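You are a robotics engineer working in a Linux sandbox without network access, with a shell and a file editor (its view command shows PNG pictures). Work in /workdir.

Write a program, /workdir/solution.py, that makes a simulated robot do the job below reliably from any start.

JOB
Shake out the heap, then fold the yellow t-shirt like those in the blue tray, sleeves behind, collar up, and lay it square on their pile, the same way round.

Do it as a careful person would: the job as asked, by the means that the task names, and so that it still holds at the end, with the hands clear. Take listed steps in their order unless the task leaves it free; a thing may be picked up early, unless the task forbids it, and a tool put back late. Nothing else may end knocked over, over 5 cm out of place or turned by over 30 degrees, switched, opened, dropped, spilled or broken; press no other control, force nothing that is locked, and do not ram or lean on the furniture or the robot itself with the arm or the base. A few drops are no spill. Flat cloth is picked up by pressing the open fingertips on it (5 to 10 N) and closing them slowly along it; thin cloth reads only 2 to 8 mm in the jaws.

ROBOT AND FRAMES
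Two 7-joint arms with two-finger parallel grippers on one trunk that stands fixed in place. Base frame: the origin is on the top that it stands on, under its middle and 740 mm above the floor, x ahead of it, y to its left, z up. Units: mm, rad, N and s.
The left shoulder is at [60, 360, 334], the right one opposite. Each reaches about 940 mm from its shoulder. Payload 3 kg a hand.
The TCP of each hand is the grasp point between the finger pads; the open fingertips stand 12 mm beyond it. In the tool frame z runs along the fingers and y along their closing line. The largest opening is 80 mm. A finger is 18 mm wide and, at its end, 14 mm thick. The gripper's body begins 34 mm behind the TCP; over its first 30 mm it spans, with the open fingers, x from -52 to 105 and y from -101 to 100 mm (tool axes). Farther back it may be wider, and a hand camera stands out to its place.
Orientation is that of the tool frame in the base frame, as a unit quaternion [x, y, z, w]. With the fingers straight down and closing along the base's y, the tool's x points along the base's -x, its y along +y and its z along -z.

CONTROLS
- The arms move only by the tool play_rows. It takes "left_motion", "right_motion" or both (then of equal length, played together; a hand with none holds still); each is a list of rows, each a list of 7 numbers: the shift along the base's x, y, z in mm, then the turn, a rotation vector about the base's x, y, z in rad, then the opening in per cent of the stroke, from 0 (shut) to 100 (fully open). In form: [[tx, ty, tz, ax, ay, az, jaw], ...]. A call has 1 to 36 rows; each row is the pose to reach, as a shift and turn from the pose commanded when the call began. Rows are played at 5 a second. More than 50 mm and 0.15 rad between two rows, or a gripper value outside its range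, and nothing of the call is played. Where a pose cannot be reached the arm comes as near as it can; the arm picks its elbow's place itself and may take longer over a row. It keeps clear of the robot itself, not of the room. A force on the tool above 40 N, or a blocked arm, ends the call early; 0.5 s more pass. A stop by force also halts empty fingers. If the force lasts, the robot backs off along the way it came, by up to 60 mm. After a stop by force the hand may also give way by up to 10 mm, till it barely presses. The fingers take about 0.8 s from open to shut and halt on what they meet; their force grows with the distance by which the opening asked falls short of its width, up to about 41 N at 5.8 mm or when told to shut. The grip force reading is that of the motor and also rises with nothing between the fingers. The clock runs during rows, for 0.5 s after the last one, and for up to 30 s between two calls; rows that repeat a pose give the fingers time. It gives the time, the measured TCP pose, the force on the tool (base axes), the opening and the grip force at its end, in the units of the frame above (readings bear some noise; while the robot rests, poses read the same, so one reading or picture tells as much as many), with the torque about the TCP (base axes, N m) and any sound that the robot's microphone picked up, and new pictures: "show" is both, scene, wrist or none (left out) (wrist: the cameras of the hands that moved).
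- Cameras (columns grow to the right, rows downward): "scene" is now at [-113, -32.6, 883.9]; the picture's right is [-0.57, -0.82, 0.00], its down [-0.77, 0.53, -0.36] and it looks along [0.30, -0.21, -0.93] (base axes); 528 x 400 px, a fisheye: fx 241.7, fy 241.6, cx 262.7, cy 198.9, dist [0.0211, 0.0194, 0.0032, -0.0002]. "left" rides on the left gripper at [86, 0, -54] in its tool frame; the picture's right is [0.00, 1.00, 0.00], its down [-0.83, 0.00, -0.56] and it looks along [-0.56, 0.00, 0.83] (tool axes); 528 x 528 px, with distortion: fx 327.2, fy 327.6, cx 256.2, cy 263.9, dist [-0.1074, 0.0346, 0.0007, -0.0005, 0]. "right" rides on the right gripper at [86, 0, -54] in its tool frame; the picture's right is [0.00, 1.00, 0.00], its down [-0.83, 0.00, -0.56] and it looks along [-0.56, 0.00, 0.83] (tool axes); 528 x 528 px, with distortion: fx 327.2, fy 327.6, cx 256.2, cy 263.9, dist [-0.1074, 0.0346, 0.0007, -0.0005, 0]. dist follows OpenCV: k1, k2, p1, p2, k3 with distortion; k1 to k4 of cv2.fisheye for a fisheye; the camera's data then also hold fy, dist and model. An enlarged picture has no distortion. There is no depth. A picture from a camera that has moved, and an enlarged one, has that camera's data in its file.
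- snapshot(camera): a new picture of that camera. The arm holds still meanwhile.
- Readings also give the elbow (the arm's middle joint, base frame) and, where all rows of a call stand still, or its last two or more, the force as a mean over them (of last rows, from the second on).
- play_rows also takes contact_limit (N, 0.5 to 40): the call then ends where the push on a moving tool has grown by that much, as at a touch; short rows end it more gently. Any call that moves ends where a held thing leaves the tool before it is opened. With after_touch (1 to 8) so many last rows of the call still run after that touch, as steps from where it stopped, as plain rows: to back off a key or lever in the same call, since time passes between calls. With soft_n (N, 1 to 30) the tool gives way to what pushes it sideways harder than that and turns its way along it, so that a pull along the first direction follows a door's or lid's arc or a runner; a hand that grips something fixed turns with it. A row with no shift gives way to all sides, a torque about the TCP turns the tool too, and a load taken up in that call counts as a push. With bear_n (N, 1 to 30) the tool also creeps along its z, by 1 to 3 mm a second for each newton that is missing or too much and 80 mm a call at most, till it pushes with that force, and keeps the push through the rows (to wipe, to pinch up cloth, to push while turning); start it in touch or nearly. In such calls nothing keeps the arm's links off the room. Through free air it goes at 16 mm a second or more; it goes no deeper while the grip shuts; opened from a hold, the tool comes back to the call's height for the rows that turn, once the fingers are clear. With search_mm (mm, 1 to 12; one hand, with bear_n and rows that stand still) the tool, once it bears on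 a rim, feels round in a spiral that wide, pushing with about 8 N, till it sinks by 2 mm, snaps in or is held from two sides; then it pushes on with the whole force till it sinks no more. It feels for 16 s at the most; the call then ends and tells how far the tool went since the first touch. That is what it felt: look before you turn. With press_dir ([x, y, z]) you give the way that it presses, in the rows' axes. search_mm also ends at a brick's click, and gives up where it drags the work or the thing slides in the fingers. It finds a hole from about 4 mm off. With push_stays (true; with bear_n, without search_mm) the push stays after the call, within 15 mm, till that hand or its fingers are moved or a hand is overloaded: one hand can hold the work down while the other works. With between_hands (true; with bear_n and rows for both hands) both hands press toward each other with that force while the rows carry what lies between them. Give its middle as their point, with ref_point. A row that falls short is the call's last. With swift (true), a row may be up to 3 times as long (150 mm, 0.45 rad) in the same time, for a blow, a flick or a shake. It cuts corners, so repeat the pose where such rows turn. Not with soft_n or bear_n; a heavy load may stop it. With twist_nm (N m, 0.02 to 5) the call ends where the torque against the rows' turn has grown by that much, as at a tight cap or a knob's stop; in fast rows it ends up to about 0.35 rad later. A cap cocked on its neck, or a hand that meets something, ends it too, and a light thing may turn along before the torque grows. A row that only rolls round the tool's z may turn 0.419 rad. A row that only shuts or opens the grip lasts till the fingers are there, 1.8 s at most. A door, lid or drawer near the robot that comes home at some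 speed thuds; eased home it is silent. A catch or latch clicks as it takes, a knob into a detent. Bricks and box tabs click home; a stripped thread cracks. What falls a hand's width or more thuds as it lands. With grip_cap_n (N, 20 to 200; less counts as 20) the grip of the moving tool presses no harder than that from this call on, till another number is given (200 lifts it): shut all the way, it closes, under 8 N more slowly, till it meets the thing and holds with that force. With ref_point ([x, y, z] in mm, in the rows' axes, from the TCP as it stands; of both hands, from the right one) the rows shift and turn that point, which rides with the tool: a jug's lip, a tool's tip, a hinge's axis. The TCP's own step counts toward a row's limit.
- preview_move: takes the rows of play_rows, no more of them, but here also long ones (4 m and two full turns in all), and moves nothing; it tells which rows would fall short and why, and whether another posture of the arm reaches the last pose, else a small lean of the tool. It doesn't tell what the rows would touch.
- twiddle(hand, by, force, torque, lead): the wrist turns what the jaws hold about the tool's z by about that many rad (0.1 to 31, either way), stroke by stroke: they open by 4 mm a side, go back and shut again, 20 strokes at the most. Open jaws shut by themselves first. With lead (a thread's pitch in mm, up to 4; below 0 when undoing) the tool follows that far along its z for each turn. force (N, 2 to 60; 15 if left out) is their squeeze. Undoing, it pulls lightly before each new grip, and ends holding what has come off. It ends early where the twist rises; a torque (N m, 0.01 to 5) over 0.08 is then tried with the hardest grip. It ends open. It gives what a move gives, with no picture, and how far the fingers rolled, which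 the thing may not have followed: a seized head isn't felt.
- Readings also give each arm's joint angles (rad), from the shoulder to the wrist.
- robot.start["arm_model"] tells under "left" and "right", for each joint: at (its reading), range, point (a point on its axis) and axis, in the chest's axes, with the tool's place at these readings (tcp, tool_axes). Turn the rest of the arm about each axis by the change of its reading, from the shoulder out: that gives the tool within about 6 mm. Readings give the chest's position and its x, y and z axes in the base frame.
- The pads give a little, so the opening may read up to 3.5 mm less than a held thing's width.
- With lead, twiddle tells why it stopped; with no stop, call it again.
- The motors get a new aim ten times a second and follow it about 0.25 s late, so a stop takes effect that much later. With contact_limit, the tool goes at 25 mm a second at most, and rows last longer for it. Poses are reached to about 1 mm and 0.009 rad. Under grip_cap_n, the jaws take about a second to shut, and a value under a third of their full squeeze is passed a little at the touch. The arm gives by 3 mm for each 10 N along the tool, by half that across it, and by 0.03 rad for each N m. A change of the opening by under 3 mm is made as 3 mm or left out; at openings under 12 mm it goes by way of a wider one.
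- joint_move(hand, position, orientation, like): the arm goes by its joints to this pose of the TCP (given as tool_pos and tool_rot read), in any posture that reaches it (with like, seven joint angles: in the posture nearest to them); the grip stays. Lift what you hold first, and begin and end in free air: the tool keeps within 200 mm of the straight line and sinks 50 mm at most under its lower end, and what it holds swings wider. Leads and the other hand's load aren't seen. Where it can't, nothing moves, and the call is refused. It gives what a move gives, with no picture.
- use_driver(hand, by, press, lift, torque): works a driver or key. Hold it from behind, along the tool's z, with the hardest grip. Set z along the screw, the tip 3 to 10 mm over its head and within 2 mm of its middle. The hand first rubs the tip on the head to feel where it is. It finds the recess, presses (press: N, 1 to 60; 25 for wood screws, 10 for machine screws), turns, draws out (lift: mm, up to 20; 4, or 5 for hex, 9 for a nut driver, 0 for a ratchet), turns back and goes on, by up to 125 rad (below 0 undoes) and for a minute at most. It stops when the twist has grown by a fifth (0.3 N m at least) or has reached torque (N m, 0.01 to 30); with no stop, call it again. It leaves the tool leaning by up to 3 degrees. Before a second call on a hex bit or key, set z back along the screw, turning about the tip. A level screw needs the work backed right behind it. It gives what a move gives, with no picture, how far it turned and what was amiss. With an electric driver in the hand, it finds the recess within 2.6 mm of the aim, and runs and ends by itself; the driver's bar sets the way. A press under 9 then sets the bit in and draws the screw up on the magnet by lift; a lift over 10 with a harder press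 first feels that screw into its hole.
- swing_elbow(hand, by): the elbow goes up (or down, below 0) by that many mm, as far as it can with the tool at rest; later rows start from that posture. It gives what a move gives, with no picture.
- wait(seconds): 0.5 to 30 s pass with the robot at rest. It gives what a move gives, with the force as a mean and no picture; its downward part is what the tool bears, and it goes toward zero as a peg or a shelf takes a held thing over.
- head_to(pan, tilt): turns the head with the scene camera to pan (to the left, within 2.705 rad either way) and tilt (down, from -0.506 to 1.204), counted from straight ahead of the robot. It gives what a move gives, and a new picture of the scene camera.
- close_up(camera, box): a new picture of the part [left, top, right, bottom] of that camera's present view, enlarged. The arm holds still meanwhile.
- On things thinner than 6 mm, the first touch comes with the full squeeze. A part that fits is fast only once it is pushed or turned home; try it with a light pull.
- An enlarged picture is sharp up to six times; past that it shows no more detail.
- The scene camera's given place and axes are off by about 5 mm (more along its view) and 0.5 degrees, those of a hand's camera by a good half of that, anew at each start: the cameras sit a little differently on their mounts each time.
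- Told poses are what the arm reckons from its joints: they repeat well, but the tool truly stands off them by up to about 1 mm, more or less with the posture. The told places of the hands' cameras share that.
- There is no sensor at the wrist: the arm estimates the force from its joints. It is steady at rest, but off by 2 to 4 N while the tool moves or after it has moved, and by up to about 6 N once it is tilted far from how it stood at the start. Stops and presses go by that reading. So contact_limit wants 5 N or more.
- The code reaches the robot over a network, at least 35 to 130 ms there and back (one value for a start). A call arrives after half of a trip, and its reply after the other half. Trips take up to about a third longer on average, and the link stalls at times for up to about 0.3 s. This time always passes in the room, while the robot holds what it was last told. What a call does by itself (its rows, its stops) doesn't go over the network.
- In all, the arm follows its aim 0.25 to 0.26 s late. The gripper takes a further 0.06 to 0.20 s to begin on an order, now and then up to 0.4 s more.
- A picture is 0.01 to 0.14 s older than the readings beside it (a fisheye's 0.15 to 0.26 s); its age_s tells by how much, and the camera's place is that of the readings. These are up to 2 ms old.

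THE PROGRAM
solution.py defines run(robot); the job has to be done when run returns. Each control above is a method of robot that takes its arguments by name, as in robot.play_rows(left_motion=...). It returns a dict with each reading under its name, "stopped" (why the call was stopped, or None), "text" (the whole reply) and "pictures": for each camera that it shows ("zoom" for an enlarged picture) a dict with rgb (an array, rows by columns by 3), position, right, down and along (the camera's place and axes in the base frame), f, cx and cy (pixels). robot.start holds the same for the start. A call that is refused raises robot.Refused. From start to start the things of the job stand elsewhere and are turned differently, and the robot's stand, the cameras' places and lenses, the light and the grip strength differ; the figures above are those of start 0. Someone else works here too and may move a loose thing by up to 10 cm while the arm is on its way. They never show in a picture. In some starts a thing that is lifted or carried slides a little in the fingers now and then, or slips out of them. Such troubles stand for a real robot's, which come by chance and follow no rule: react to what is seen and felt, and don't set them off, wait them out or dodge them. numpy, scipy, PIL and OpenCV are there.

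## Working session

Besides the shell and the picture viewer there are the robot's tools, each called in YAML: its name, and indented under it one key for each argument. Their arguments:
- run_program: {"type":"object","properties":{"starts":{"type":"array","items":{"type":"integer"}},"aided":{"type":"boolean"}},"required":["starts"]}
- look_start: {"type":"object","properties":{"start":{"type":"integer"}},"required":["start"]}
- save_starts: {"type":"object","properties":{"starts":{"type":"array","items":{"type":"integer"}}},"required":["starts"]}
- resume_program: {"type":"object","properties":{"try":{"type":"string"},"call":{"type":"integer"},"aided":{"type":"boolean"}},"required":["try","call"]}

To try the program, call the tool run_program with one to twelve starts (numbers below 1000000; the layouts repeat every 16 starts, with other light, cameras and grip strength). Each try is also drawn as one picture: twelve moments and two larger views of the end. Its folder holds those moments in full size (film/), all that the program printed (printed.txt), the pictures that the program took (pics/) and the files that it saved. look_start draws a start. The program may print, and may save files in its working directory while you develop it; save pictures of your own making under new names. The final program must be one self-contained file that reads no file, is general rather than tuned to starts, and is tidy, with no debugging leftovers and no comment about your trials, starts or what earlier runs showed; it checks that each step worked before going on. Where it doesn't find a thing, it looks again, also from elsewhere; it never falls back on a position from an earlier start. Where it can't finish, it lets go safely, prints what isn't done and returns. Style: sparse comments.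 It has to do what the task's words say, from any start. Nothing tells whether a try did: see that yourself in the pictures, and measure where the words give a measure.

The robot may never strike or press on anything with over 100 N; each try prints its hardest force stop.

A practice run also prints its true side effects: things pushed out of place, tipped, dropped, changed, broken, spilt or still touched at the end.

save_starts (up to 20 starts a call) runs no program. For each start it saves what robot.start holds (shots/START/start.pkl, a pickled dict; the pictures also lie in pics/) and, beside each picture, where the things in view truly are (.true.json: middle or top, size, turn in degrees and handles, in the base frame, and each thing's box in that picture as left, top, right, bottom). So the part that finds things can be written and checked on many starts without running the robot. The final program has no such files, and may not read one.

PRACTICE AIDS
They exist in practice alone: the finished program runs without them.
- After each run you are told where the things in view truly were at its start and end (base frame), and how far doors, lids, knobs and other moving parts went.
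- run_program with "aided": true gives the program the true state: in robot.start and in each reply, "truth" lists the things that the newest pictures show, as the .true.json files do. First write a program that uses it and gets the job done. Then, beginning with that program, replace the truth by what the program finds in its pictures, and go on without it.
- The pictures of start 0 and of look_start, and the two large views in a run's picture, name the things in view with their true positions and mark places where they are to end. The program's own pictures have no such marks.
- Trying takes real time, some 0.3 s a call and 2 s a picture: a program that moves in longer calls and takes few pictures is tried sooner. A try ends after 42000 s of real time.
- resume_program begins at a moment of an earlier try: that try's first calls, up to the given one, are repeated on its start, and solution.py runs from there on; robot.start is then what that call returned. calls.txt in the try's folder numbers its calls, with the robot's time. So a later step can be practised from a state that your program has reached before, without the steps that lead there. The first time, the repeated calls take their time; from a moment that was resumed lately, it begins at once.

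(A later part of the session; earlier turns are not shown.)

```bash
cd /workdir; sed -n 1,540p src/c_job.py
```

```text
HOLD = np.array([540.0, 0.0, 505.0])
OPEN_AREA = 100000.0
MOTIF_AT = -160.0
SLIDES = (0, 30, 60, 90, 120)  # how far the strip may be drawn along before it is folded across
CORNER, BITE = 20.0, 48.0  # a folded shirt is gripped this far in from its sides and from its fold
TAKING, LAYING = ((-150, 0), (-50, 190)), ((125, 190), (-115, 60))  # where along it, and how high, the hands then work
SLIDING, PARKING, CRAMPED = 1000.0, 4000.0, 60000.0  # costs of extra moves, and of a top that is too small
TIME_LIMIT = 1200.0
P = {}  #DEV


def lattice(first, turns, step):
    """That frame, followed by frames all over the top that are turned from it by these angles."""
    x, y, turn = (g.ravel() for g in np.meshgrid(np.arange(200.0, 720, step), np.arange(-400.0, 401, step), turns))
    return Frame(np.vstack([first.origin, np.c_[x, y]]), first.angle + np.r_[0, turn])


def two_hand_cost(poses):
    """The cost of some (point, point, height) in a row, whichever hand takes which point."""
    return np.minimum(sum(pair_cost(a, b, z) for a, b, z in poses), sum(pair_cost(b, a, z) for a, b, z in poses))


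def corner_cost(frame, side, stations):
    """The cost of holding a folded shirt by its corners, the left hand at that side of it."""
    return sum(pair_cost(frame.world(70 * side, v), frame.world(-70 * side, v), z) for v, z in stations)


def unlike_best(frames, cost, count):
    """The indices of the cheapest frames, leaving out those very like a cheaper one."""
    cost, best = cost.copy(), []
    for _ in range(count):
        best.append(np.argmin(cost))
        offsets = np.c_[frames.origin - frames.origin[best[-1]], 150 * (frames.along - frames.along[best[-1]])]
        cost[np.linalg.norm(offsets, axis=1) < 55] = np.inf
    return best


def rank_places(table, outline, half, drag, way, *later):
    """Places to lay the shirt down, the best first, as (cost, frame headed the way of the drag, side of the left hand).

    The outline, given in that frame with the left hand at +u, has to be on the free top. The drag goes away from
    the robot (way 1), towards it or either way. Later steps add their costs, each to the best places so far.
    """
    grids = np.meshgrid(np.arange(100.0, 720, 20), np.arange(-340.0, 341, 20), np.arange(-90.0, 91, 10), way or (1, -1))
    x, y, angle, way = (g.ravel() for g in grids)
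    frames, sides = Frame(np.c_[x, y], angle + 90 - 90 * way), -way[:, None]
    cost = 0.002 * np.sum((frames.world(0, -200) - [420, 0])**2, 1) + 0.12 * angle**2
    for u, v, weight in outline:
        points = frames.world(u * sides, v)
        cost += weight * lack(table.room(points), 25) + 6 * min(weight, 1) * lack(table.inside(points), -15)
        cost += 60 * min(weight, 0.4) * lack(table.from_tray(points), 20)
    for v, z in ((0, 0), (-drag, 200)):
        hands = [frames.world(u * sides, v) for u in (half, -half)]
        cost += pair_cost(*hands, z) + (z == 0) * sum(10 * lack(table.inside(place), 10) + 2 * table.crowding(place) for place in hands)
    for step, count in zip(later, (6000, 300)):
        keep = np.argsort(cost)[:count]
        frames, sides, cost = frames[keep], sides[keep], cost[keep] + step(frames[keep], sides[keep])
    note("place", [(int(cost[k]), *frames.origin[k].astype(int).tolist(), int(wrap(frames.angle[k]))) for k in unlike_best(frames, cost, 2)])  #DEV
    return [(cost[k], frames[k], sides[k, 0]) for k in unlike_best(frames, cost, 10)]


def next_grip_cost(table, *pairs):
    """For rank_places: the cost of next pinching these pairs of points."""
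    def cost(frames, sides):
        points = [[frames.world(u * sides, v) for u, v in pair] for pair in pairs]
        return sum(two_hand_cost([(a, b, 0)]) + table.crowding(a) + table.crowding(b) for a, b in points)
    return cost


def side_fold_cost(table, shirts):
    """How awkward it is to fold both sides of shirts that lie so."""
    cost = 0
    for s in (1, -1):
        poses = [(shirts.world(s * u, -120), shirts.world(s * w, -400), 0) for u, w in ((215, 135), (-25, 55))]
        cost += 0.6 * two_hand_cost(poses) + sum(map(table.crowding, poses[0][:2]))
    return cost


def cross_fold_cost(table, shirts, slide):
    """How awkward it is to fold strips across, after drawing them along that far."""
    stations = ((-15, 30), (slide - 15, 0), (slide - 230, 150), (slide - 445, 50))
    crowding = sum(table.crowding(shirts.world(u, v)) for u in (-70, 70) for v in (slide - 15, slide - 445))
    overhang = sum(10 * lack(table.inside(shirts.world(u, slide - 470)), 0) for u in (-60, 60))
    return 3 * slide + crowding + overhang + np.minimum(*(corner_cost(shirts, side, stations) for side in (1, -1)))


def parcel_from(shirts, slide):
    return Frame(shirts.world(0, slide - 340), shirts.angle + 180)


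def folding_places(table, half, held_at, way, docks=None):
    """Places to lay the shirt, held that far along it, so that it can be folded and, given the docks, stacked."""
    by_hem = held_at < -SHIRT_LENGTH / 2
    depth = -held_at if by_hem else SHIRT_LENGTH + held_at
    outline = [(s * u, held_at - v if by_hem else v - held_at, weight) for s in (1, -1) for u, v, weight in
               ((0, 0, 0.2), (60, 10, 3), (130, -40, 0.7), (195, -68, 0.5), (250, -105, 1.3), (205, -188, 1), (160, -250, 0.4),
                (160, -310, 0.4), (160, -370, 0.4), (170, -426, 2.8), (115, -426, 0.4), (60, -426, 0.4), (0, -426, 0.2))]
    outline += [(s * 100, -depth - 35, 0.04) for s in (1, -1)]

    def shirts(frames):
        return Frame(frames.world(0, held_at if by_hem else -held_at), frames.angle + 180 * by_hem)

    def folding(frames, _):
        return side_fold_cost(table, shirts(frames)) + np.min([cross_fold_cost(table, shirts(frames), slide) for slide in SLIDES[::2]], 0)

    def stacking(frames, _):
        folds = np.array([cross_fold_cost(table, shirts(frames), slide) for slide in SLIDES[::2]])
        return np.min(folds + [docks.stacking_cost(parcel_from(shirts(frames), slide)) for slide in SLIDES[::2]], 0) - folds.min(0)

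    return rank_places(table, outline, half, depth + 37, way, *[folding, stacking][:1 + bool(docks)]), depth


def rim_grips(tray, size, goal):
    """(cost, hand, frames on the way) for sliding the tray by its rim, at the corners where the pile leaves room."""
    options = []
    for hand, side, (inward, ahead) in product(HANDS, (1, -1), ((24, 1.5), (1.5, 24))):
        grip = Frame(tray.world(side * (size[0] / 2 - inward), ahead - size[1] / 2), tray.angle + (180 if ahead > inward else -90 * side))
        way = [tray.carried(grip, tray.towards(goal, share)) for share in np.linspace(0, 1, 9)]
        spots, wrists = (np.array([f.world(0, lean) for f in way]) for lean in (0, 103))
        twist = np.array([f.angle for f in way]) - easy_yaw(hand, wrists)
        turns = 360 * np.round((twist.max(0) + twist.min(0)) / 720)
        cost = reach_cost(hand, wrists) + lack(radius(hand, spots), 300) + 3 * lack(-np.abs(twist - turns), -135)
        options.append((cost.max(0), hand, [Frame(f.origin, f.angle - turns) for f in way]))
    return options


def border(parcels):
    return np.array([parcels.world(u, v) for u, v in resample(np.array([(-95, -115), (95, -115), (95, 115), (-95, 115.0)]), 52)[0]])


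def slide_cost(table, tray, size, goals):
    """How awkward it is to slide the tray to each of these places."""
    cost = np.min([cost for cost, _, _ in rim_grips(tray, size, goals)], 0) + 3 * lack(table.inside(goals.origin), 90)
    for pose in (tray.towards(goals, share) for share in np.linspace(0.125, 1, 8)):
        cost += 5 * lack(np.maximum(table.inside(pose.origin), -tray.gap(pose.origin, size)), 20)
        cost += sum(5 * lack(pose.gap(foot, size), 125) for foot in SHOULDER.values()) + 5 * lack(pose.gap(POST, size), 90)
    return cost + SLIDING + np.linalg.norm(goals.origin - tray.origin, axis=1) + 6 * np.abs(goals.angle - tray.angle)


class Docks:
    """Places of the tray, its present one first, at which both hands reach over the pile."""

    def __init__(self, table, tray, size):
        self.tray, self.size = tray, size
        frames = lattice(tray, np.arange(-150, 151, 15), 30)
        kept = []
        for side in (1, -1):
            cost = corner_cost(frames, side, LAYING)
            near = np.r_[0, 1 + np.argsort((cost + 3 * lack(table.inside(frames.origin), 90))[1:])[:2000]]
            cost = cost[near] + np.r_[0, slide_cost(table, tray, size, frames[near[1:]])]
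            kept += [(near[k], side, cost[k]) for k in np.r_[0, 1 + np.argsort(cost[1:])[:120]]]
        index, self.sides, self.costs = map(np.array, zip(*kept))
        self.frames, self.moved = frames[index], index > 0

    def costs_for(self, parcels):
        """For each dock and each folded shirt, how awkward it is to bring them together."""
        docks, side = self.frames[:, None, None], self.sides[:, None]
        gap = np.min([self.tray.towards(docks, share).gap(border(parcels), self.size).min(1) for share in (0.5, 0.8, 1)], 0)
        hands = np.array([parcels.world(u, v) for u in (-70, 70) for v in (-130, -90)])
        taking = np.where(side > 0, *(corner_cost(parcels, s, TAKING) for s in (1, -1)))
        turn = wrap(parcels.angle + 90 + 90 * side) - wrap(self.frames.angle[:, None] + 90 + 90 * side)
        return (self.costs[:, None] + taking + 8 * np.abs(turn) + 1.5 * lack(docks.gap(hands, self.size).min(1), 100)
                + 8 * lack(gap, 30) * self.moved[:, None])

    def stacking_cost(self, parcels):
        """The cost of stacking folded shirts, from where they lie or by way of another place."""
        taking = np.minimum(*(corner_cost(parcels, side, TAKING) for side in (1, -1)))
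        return np.minimum(self.costs_for(parcels).min(0), taking + self.costs.min() + 2 * PARKING)


def parking_places(table, docks, parcel):
    """Places at which the folded shirt could wait for the tray, with the whole cost of stacking it from there."""
    parks = lattice(parcel, np.arange(-90, 91, 15), 30)
    cost = PARKING + 2 * lack(table.room(border(parks)).min(0), 15) + 15 * np.abs(parks.angle - parcel.angle)
    cost += sum(table.crowding(parks.world(u, -115)) + 10 * lack(table.inside(parks.world(u, -135)), 20) for u in (-80, 80))
    cost += np.min([corner_cost(parcel, s, TAKING) + corner_cost(parks, s, LAYING) for s in (1, -1)], 0)
    keep = np.argsort(cost + np.minimum(*(corner_cost(parks, s, TAKING) for s in (1, -1))))[:1000]
    parks, cost = parks[keep], cost[keep] + docks.costs_for(parks[keep]).min(0)
    return [(cost[k], parks[k]) for k in unlike_best(parks, cost, 4)]


def way_aside(table, tray, size):
    """Stages by which the tray leaves the middle of the top: out to the far edge, and along it up to the robot's foot."""
    outward, offset = table.far_edge
    edge = Frame(tray.origin + (offset - 90 - tray.origin @ outward) * outward, tray.angle)
    stops = Frame(edge.origin - np.arange(0.0, 600, 5)[:, None] * table.seam.along, np.full(120, tray.angle))
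    clear = np.min([stops.gap(foot, size) for foot in (POST, *SHOULDER.values())], 0) > 125
    goal = stops[np.cumprod(clear).sum() - 1]
    return [edge, edge.towards(goal, 0.65), goal]


def alike(frame, other, slack):
    return np.linalg.norm(frame.origin - other.origin) < slack and abs(wrap(frame.angle - other.angle)) < slack / 3


def share_out(a, b):
    """Which hand takes which of two points."""
    return dict(zip(HANDS, (a, b) if pair_cost(a, b) <= pair_cost(b, a) else (b, a)))


def stretched(half):
    """The way to the poses in which the hands hold the shirt out, that far to either side."""
    return {hand: [at(HOLD + [0, half * SIDE[hand], 0], (-90 * SIDE[hand], -10, 0)), at()] for hand in HANDS}


def crossing(rays):
    """The point nearest to several (start, direction) rays."""
    sums = [np.eye(3) - np.outer(along, along) for _, along in rays]
    return np.linalg.solve(sum(sums), sum(m @ start for m, (start, _) in zip(sums, rays)))


def ray_to(picture, point):
    start = np.asarray(picture["position"], float)
    return start, unit(point - start)


class Job:
    def __init__(self, robot):
        self.arms = Arms(robot)
        self.scene = self.table = self.pile = self.pile_size = self.eye = None
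        self.tray = self.tray_size = self.home = None
        self.aside, self.slid, self.failed = [], False, []
        self.pile_top = 36.0
        self.shirt_at = self.frame = self.porthole = None
        self.stage, self.lays = "loose", []
        self.relays = self.refolds = self.misses = self.shifts = self.stackings = 0

    # Looking

    def waiting(self, hand):
        return at((520, 400 * SIDE[hand], 380), (-30 * SIDE[hand], 0, 0))

    def stand_by(self):
        self.arms.travel({hand: self.waiting(hand) for hand in HANDS})

    def go_to_start(self, paths, afresh):
        """Bring the empty hands to the start of some paths; tells how far they would fall short from there on."""
        arms, start = self.arms, {hand: path[:1] for hand, path in paths.items()}
        if afresh:
            self.stand_by()
        with suppress(Setback):
            if arms.shortfall(start if afresh else paths) <= NEARLY * afresh:
                arms.move(start, slack=NEARLY)
                arms.untwist()
                return arms.shortfall(paths)
        return np.inf

    def get_set(self, choices, slack=0.0):
        """Go to the start of the first (paths, ...) that the arms can follow, or else of the best within the slack."""
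        least, best = np.inf, None
        for afresh, choice in [*product([False], choices), *product([True], choices[:4])]:
            miss = self.go_to_start(choice[0], afresh)
            if not miss:
                note("set", [c is choice for c in choices].index(True), "of", len(choices), afresh)  #DEV
                return choice
            if miss < least:
                least, best = miss, choice
        note("set NONE of", len(choices), "least", least, "slack", slack)  #DEV
        return best if least < slack and self.go_to_start(best[0], True) < 1.3 * slack else None

    def look_down(self, centre, height, hands=HANDS, back=60.0):
        """A picture from a hand camera above a place, about that far nearer to the arm's foot."""
        choices = []
        for hand, facing, behind in product(hands, (1, -1), np.arange(-200.0, 360, 20)):
            yaw = azimuth(hand, centre) - 90 * (1 - facing) * SIDE[hand]
            turn = vec(yaw, min(22 - np.degrees(np.arctan2(behind, height)), 35), 0)
            place = vec(centre - behind * direction(yaw), height) - rotation(turn).apply([86, 0, -54])
            strain = wrist_strain(hand, place, -facing * turn[1]) + max(330 - radius(hand, place), 0) - 3 * facing
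            strain += 0.1 * abs(facing * behind - back) + 0.02 * abs(radius(hand, centre) - 480)
            choices.append((strain, hand, place, turn))
        _, hand, place, turn = min(choices, key=lambda c: c[0])
        self.arms.travel({hand: at(place, turn), OTHER[hand]: self.waiting(OTHER[hand])})
        return self.arms.picture(hand)

    def overview(self, attempt=0):
        """A picture of the whole top; later attempts take it with the head and the arms elsewhere."""
        aside = (400, 400, 140)[attempt % 3]
        self.arms.travel({h: at((520, aside * SIDE[h], 380), (-30 * SIDE[h], 0, 0)) for h in HANDS})
        self.scene = self.arms.call("head_to", pan=(0.0, 0.6, -0.6, 0.3)[attempt % 4], tilt=0.95)["pictures"]["scene"]
        return self.scene

    def top_view(self):
        return View.level(self.overview(), (450, 0), (650, 950), z=0, res=4)

    def survey(self):
        pile = self.seek_pile()
        height = self.motif_height(pile)
        note("top", height)  #DEV
        if height is None or not 10 < height < 150:
            raise Setback("the pile could not be measured")
        self.pile_top = height
        self.note_pile(self.pile_in(pile.view.picture, pile.centre) or pile)
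        self.tray, self.tray_size = find_tray(pile, self.pile.angle)
        if np.any(self.tray_size < self.pile_size + 20):
            raise Setback("the tray's rim was not made out")
        self.table = Table(self.top_view(), self.tray, self.tray_size)
        note("edges", self.table.far_edge); keep("scene", self.scene)  #DEV
        self.home, self.shirt_at = self.tray, self.spot_shirt(self.scene)
        if self.table.far_edge and min(folding_places(self.table, 135, -70, way)[0][0][0] for way in (1, -1)) > CRAMPED:
            self.table.open_annex()
            self.aside = way_aside(self.table, self.tray, self.tray_size)
            note("ASIDE", [f.origin.round() for f in self.aside])  #DEV

    def pile_in(self, picture, centre):
        keep("pile", picture)  #DEV
        piles = find_piles(View.level(picture, centre, (320, 320), self.pile_top - 12, 1.5))
        return piles[0] if piles else None

    def see_pile(self, centre):
        """What lies in the tray, seen whole from above it; None where it is not there."""
        self.eye = min(HANDS, key=lambda h: radius(h, centre))
        for _ in range(3):
            pile = self.pile_in(self.look_down(centre, 430, [self.eye], 0), centre)
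            if pile is None or pile.whole and np.linalg.norm(pile.centre - centre) < 45:
                break
            centre = pile.centre
        return pile

    def seek_pile(self):
        """What lies in the tray, looked for where it last was and then all over the top."""
        pile = self.tray and self.see_pile(self.tray.origin)
        for attempt in range(self.misses, self.misses + 6):
            if not pile:
                piles = find_piles(View.level(self.overview(attempt), (450, 0), (650, 1000), z=24, res=4))
                pile = piles and self.see_pile(piles[0].centre)
        if not pile:
            raise Setback("the tray with the pile was not found")
        return pile

    def motif_height(self, pile):
        """The height of the motif on a pile just seen, from a second view a step aside."""
        arms, hand = self.arms, self.eye
        aside = left_of(direction(arms.aim[hand][3]))
        arms.move({hand: [at(arms.place(hand) - vec(150 * aside * np.sign(aside[1] * arms.place(hand)[1]), 0)), at()]}, BRISK)
        other = self.pile_in(arms.picture(hand), pile.centre)
        if not (other and other.shows_motif and pile.shows_motif):
            return None
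        rays = [ray_to(p.view.picture, vec(p.porthole(), p.view.origin[2])) for p in (pile, other)]
        point = crossing(rays)
        return point[2] if np.linalg.norm(np.cross(point - rays[0][0], rays[0][1])) < 3 else None

    def note_pile(self, blob):
        """The pile's frame, centred across on the motif of its top shirt."""
        frame, self.pile_size = collar_frame(blob)
        aside = frame.local(blob.view.lifted(blob.porthole(), self.pile_top))[0]
        self.pile = Frame(frame.world(np.clip(0.7 * aside, -8, 8), 0), frame.angle)
        note("pile", self.pile.origin.round(), round(wrap(self.pile.angle)), self.pile_size.round(), round(aside), truth_pile(self.pile))  #DEV

    def place_tray(self, tray):
        self.pile = self.tray.carried(self.pile, tray)
        self.tray = self.table.tray = tray
        if not self.slid:
            self.home = tray

    def follow_tray(self):
        """Look where the tray now stands, and give what lies in it."""
        pile = self.seek_pile()
        tray, size = find_tray(pile, self.tray.angle)
        note("tray", tray.origin.round(), round(wrap(tray.angle)), size.round(), "moved", self.tray.local(tray.origin).round(), round(tray.angle - self.tray.angle, 1))  #DEV
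        if np.all(np.abs(size - self.tray_size) < 18):
            self.place_tray(tray)
        return pile

    def loose_cloths(self, view):
        off_pile = np.min([self.table.from_tray(view.lifted(view.grid(), z)) for z in (RIM, self.pile_top + 40)], 0) > -6
        return [b for b in view.cloths(6000, off_pile) if self.table.room(b.centre) > -130]

    def spot_shirt(self, scene):
        cloths = self.loose_cloths(View.level(scene, (450, 0), (650, 950), z=30, res=4))
        return cloths[0].centre if cloths else None

    def see_shirt(self, height=620.0, z=3.0):
        """The whole shirt as a hand camera sees it from above."""
        followed = False
        for attempt in range(6):
            if self.shirt_at is None:
                self.shirt_at = self.spot_shirt(self.overview(attempt))
            if self.shirt_at is None:
                continue
            view = View.level(self.look_down(self.shirt_at, height), self.shirt_at, (400, 400), z)
            if not followed and np.sum(np.abs(self.table.from_tray(view.points(view.blue)) - 90) < 45) > 120:
                note("TRAY MOVED?")  #DEV
                self.follow_tray()
                followed = True
            cloths = self.loose_cloths(view)
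            self.shirt_at = (cloths[0].outline.min(0) + cloths[0].outline.max(0)) / 2 if cloths else None
            if cloths and (cloths[0].whole or attempt > 1):
                keep("shirt", view.picture)  #DEV
                return cloths[0]
            height = max(height, 620.0)
        raise Setback("the shirt was not found")

    def snagged(self, hand):
        """Whether the hand's camera shows cloth on its open fingers."""
        x, y, z = self.arms.turn(hand).as_matrix().T
        view = View(self.arms.call("snapshot", camera=hand)["pictures"][hand], self.arms.place(hand) + 9 * x, [y, z], (-70, -22), (70, 8), 1.0)
        across, along = np.moveaxis(view.grid(), -1, 0)
        finger = np.abs(np.abs(across) - self.arms.gap(hand) / 2 - 5 - 0.55 * np.maximum(-along, 0)) < 3
        note("snag", hand, round(view.yellow[finger].mean(), 2)); keep("snag", view.picture)  #DEV
        return view.yellow[finger].mean() > 0.12

    # Gripping

    def pinch(self, pinch):
        """Take the cloth and tell where; a hand that comes up empty tries again farther in."""
        arms, grips, empty = self.arms, {}, list(pinch.grips)
        idle = {h: [self.waiting(h)] for h in HANDS if h not in empty}
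        for attempt in range(3):
            trial = pinch.again(attempt)
            arms.move({**idle, **{h: trial.approach[h] for h in empty}})
            with suppress(ForceStop):
                arms.move({h: trial.sweep[h] for h in empty}, EASY, bear_n=6, press_dir=[0, 0, -1])
            for _ in range(3):
                with suppress(ForceStop):
                    arms.move({h: [at(arms.place(h) + 2 * UP, jaw=0), at(arms.place(h) + 7 * UP, rows=2)] for h in empty}, EASY)
                    break
            grips.update({h: trial.grips[h] for h in empty})
            empty = [h for h in grips if not arms.holds(h)]
            note("gaps", [arms.gap(h) for h in grips])  #DEV
            if not empty:
                return grips
            note("MISSED", empty)  #DEV
            arms.move({h: [at(arms.place(h) + 25 * UP)] for h in empty}, EASY)
        raise Setback("the cloth could not be pinched")

    def check_grip(self, *hands):
        for hand in hands:
            if not self.arms.holds(hand):
                raise Setback(f"the {hand} hand has no cloth")

    def release(self, opening, sweep=None):
        self.arms.move(joined({h: [at(jaw=opening)] for h in HANDS}, leaving({h: self.arms.aim[h][:3] for h in HANDS}, sweep)), EASY)

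    def free_fingers(self):
        """Work off any cloth that stayed hooked on a finger."""
        arms = self.arms
        for attempt in range(4):
            hooked = [h for h in HANDS if self.snagged(h)]
            if not hooked:
                return
            note("SNAGGED", hooked)  #DEV
            aside = 45 * direction(100.0 * attempt)
            arms.move({h: [at(vec(arms.place(h)[:2], 45), jaw=8), at(jaw=76, rows=3), at(vec(arms.place(h)[:2] + aside, 150), jaw=20),
                           at(vec(arms.place(h)[:2] - aside, 110)), at(vec(arms.place(h)[:2], 170), jaw=44), at()] for h in hooked}, BRISK)

    def free_yaws(self, hand, place, yaws):
        """Those yaws, each in its usable turn and the best first, that keep the hand off the robot's feet."""
        middle = easy_yaw(hand, place)
        yaws = middle + wrap(np.asarray(yaws, float) - middle)
        body = balls(np.array([vec(place, 0, yaw, 0, 0) for yaw in yaws]))[:, :5, :2]
        gaps = np.minimum(radius(hand, body) - 190, np.linalg.norm(body - POST, axis=-1) - 125).min(1)
        off = np.abs(yaws - middle)
        cost = 0.2 * off + 4 * np.maximum(off - 135, 0) + 2 * np.maximum(-gaps, 0)
        return yaws[np.argsort(cost)]

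    # Shaking out

    def take_up(self, blob, attempt):
        """Take the heap by its top, or a flatter tangle by a corner; gives the hand that holds it."""
        arms = self.arms
        if blob.area < 36000 and attempt == 0:
            hand = self.top_grip(vec(blob.centre, 62), 48)
            arms.move({hand: [at(vec(blob.centre, 62)), at(jaw=0)]}, EASY)
            self.check_grip(hand)
            return hand
        merit = np.linalg.norm(blob.outline - blob.centre, axis=1) - np.sqrt([reach_cost(h, blob.outline) for h in HANDS])
        merit -= 3 * np.maximum(30 - self.table.room(blob.outline), 0) + np.maximum(95 - self.table.from_tray(blob.outline), 0)
        choices = []
        for _ in range(6):
            arm, k = np.unravel_index(np.argmax(merit), merit.shape)
            hand, corner = HANDS[arm], blob.outline[k]
            merit[arm, np.linalg.norm(blob.outline - corner, axis=1) < 70] = -np.inf
            outward = unit(corner - blob.centre)
            yaw = self.free_yaws(hand, corner, heading(outward) + np.array([90, -90]))[0]
            pinch = Pinch(self.table, {hand: corner}, outward, {hand: yaw}, 40, 0, 4, 9)
            choices.append(({**pinch.then(), OTHER[hand]: [self.waiting(OTHER[hand])]}, pinch))
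        choice = self.get_set(choices[attempt % 3 // 2:])
        if choice is None:
            return self.press_up(vec(blob.spot_near(self.table.roomiest("left"), 30), 45), 45)
        return next(iter(self.pinch(choice[1])))

    def top_grip(self, place, opening):
        """Bring the handier hand, opened, over a place."""
        hand = min(HANDS, key=lambda h: reach_cost(h, place[:2]) + abs(radius(h, place) - 480))
        turns = [leaning(hand, place, yaw, place[2] < 50) for yaw in self.free_yaws(hand, place[:2], np.arange(0, 360, 30))[:4]]
        idle = {OTHER[hand]: [self.waiting(OTHER[hand])]}
        if not self.get_set([({hand: [at(place + 90 * UP, turn, opening), at(place)], **idle},) for turn in turns]):
            raise Setback("the shirt is out of reach")
        return hand

    def press_up(self, place, depth):
        """Feel down from a place for cloth that has no edge to take it by, and pinch it up."""
        arms, hand = self.arms, self.top_grip(place, 50)
        arms.move({hand: [at(place)]}, EASY)
        with suppress(ForceStop):
            arms.move({hand: [at(place - depth * UP)]}, SLOW, contact_limit=5)
        with suppress(ForceStop):
            arms.move({hand: [at(rows=3), at(jaw=8, rows=6)]}, EASY, bear_n=6, press_dir=[0, 0, -1])
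        arms.move({hand: [at(arms.place(hand) + 2 * UP, jaw=0), at(arms.place(hand) + 10 * UP, rows=2)]}, EASY)
        self.check_grip(hand)
        return hand

    def hang_place(self, hand):
        """Where that hand holds the shirt up: so far inside the top's edge that it would fall on the top."""
        place = vec(555, 70 * SIDE[hand])
        outward, offset = self.table.far_edge or (np.zeros(2), np.inf)
        return vec(place - np.clip(place @ outward + 110 - offset, 0, 135) * outward, 740)

    def hang_up(self, holder, first=()):
        catcher = OTHER[holder]
        side, hang = SIDE[catcher], self.hang_place(holder)
        ready = at(hang + [115, 245 * side, -400], (-115 * side, -80, 0), 80)
        self.arms.move({holder: [*first, at(hang, (45 * side, -40, 0)), at()],
                        catcher: [*[self.waiting(catcher) for _ in first], ready]}, 90.0)
        self.check_grip(holder)

    def sight_tip(self, catcher, near):
        """A ray to the cloth just above the lowest tip of the hanging shirt."""
        picture = self.arms.picture(catcher)
        sideways = left_of(unit(near[:2] - np.asarray(picture["position"])[:2]))
        view = View.upright(picture, near, sideways, 200, 120, 620)
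        cloths = [b for b in view.cloths(1500) if abs(b.centre[0]) < 130]
        if not cloths:
            raise Setback("the hanging shirt was not seen")
        points = cloths[0].points
        tip = points[np.argmin(points[:, 1])]
        band = points[(np.abs(points[:, 1] - tip[1] - 24) < 5) & (np.abs(points[:, 0] - tip[0]) < 45)]
        spot = view.origin + vec(band[:, 0].mean() if len(band) else tip[0], tip[1] + 24) @ view.axes
        return ray_to(picture, spot), spot

    def catch_tip(self, holder):
        """The free hand takes the lowest tip of the hanging shirt; gives the distance between the grips."""
        arms, catcher = self.arms, OTHER[holder]
        side, hang = SIDE[catcher], self.hang_place(holder)
        for attempt in range(3):
            if attempt:
                arms.move({catcher: [at(arms.place(catcher) + [0, 150 * side, 0], jaw=80)]})
                self.hang_up(holder)
```

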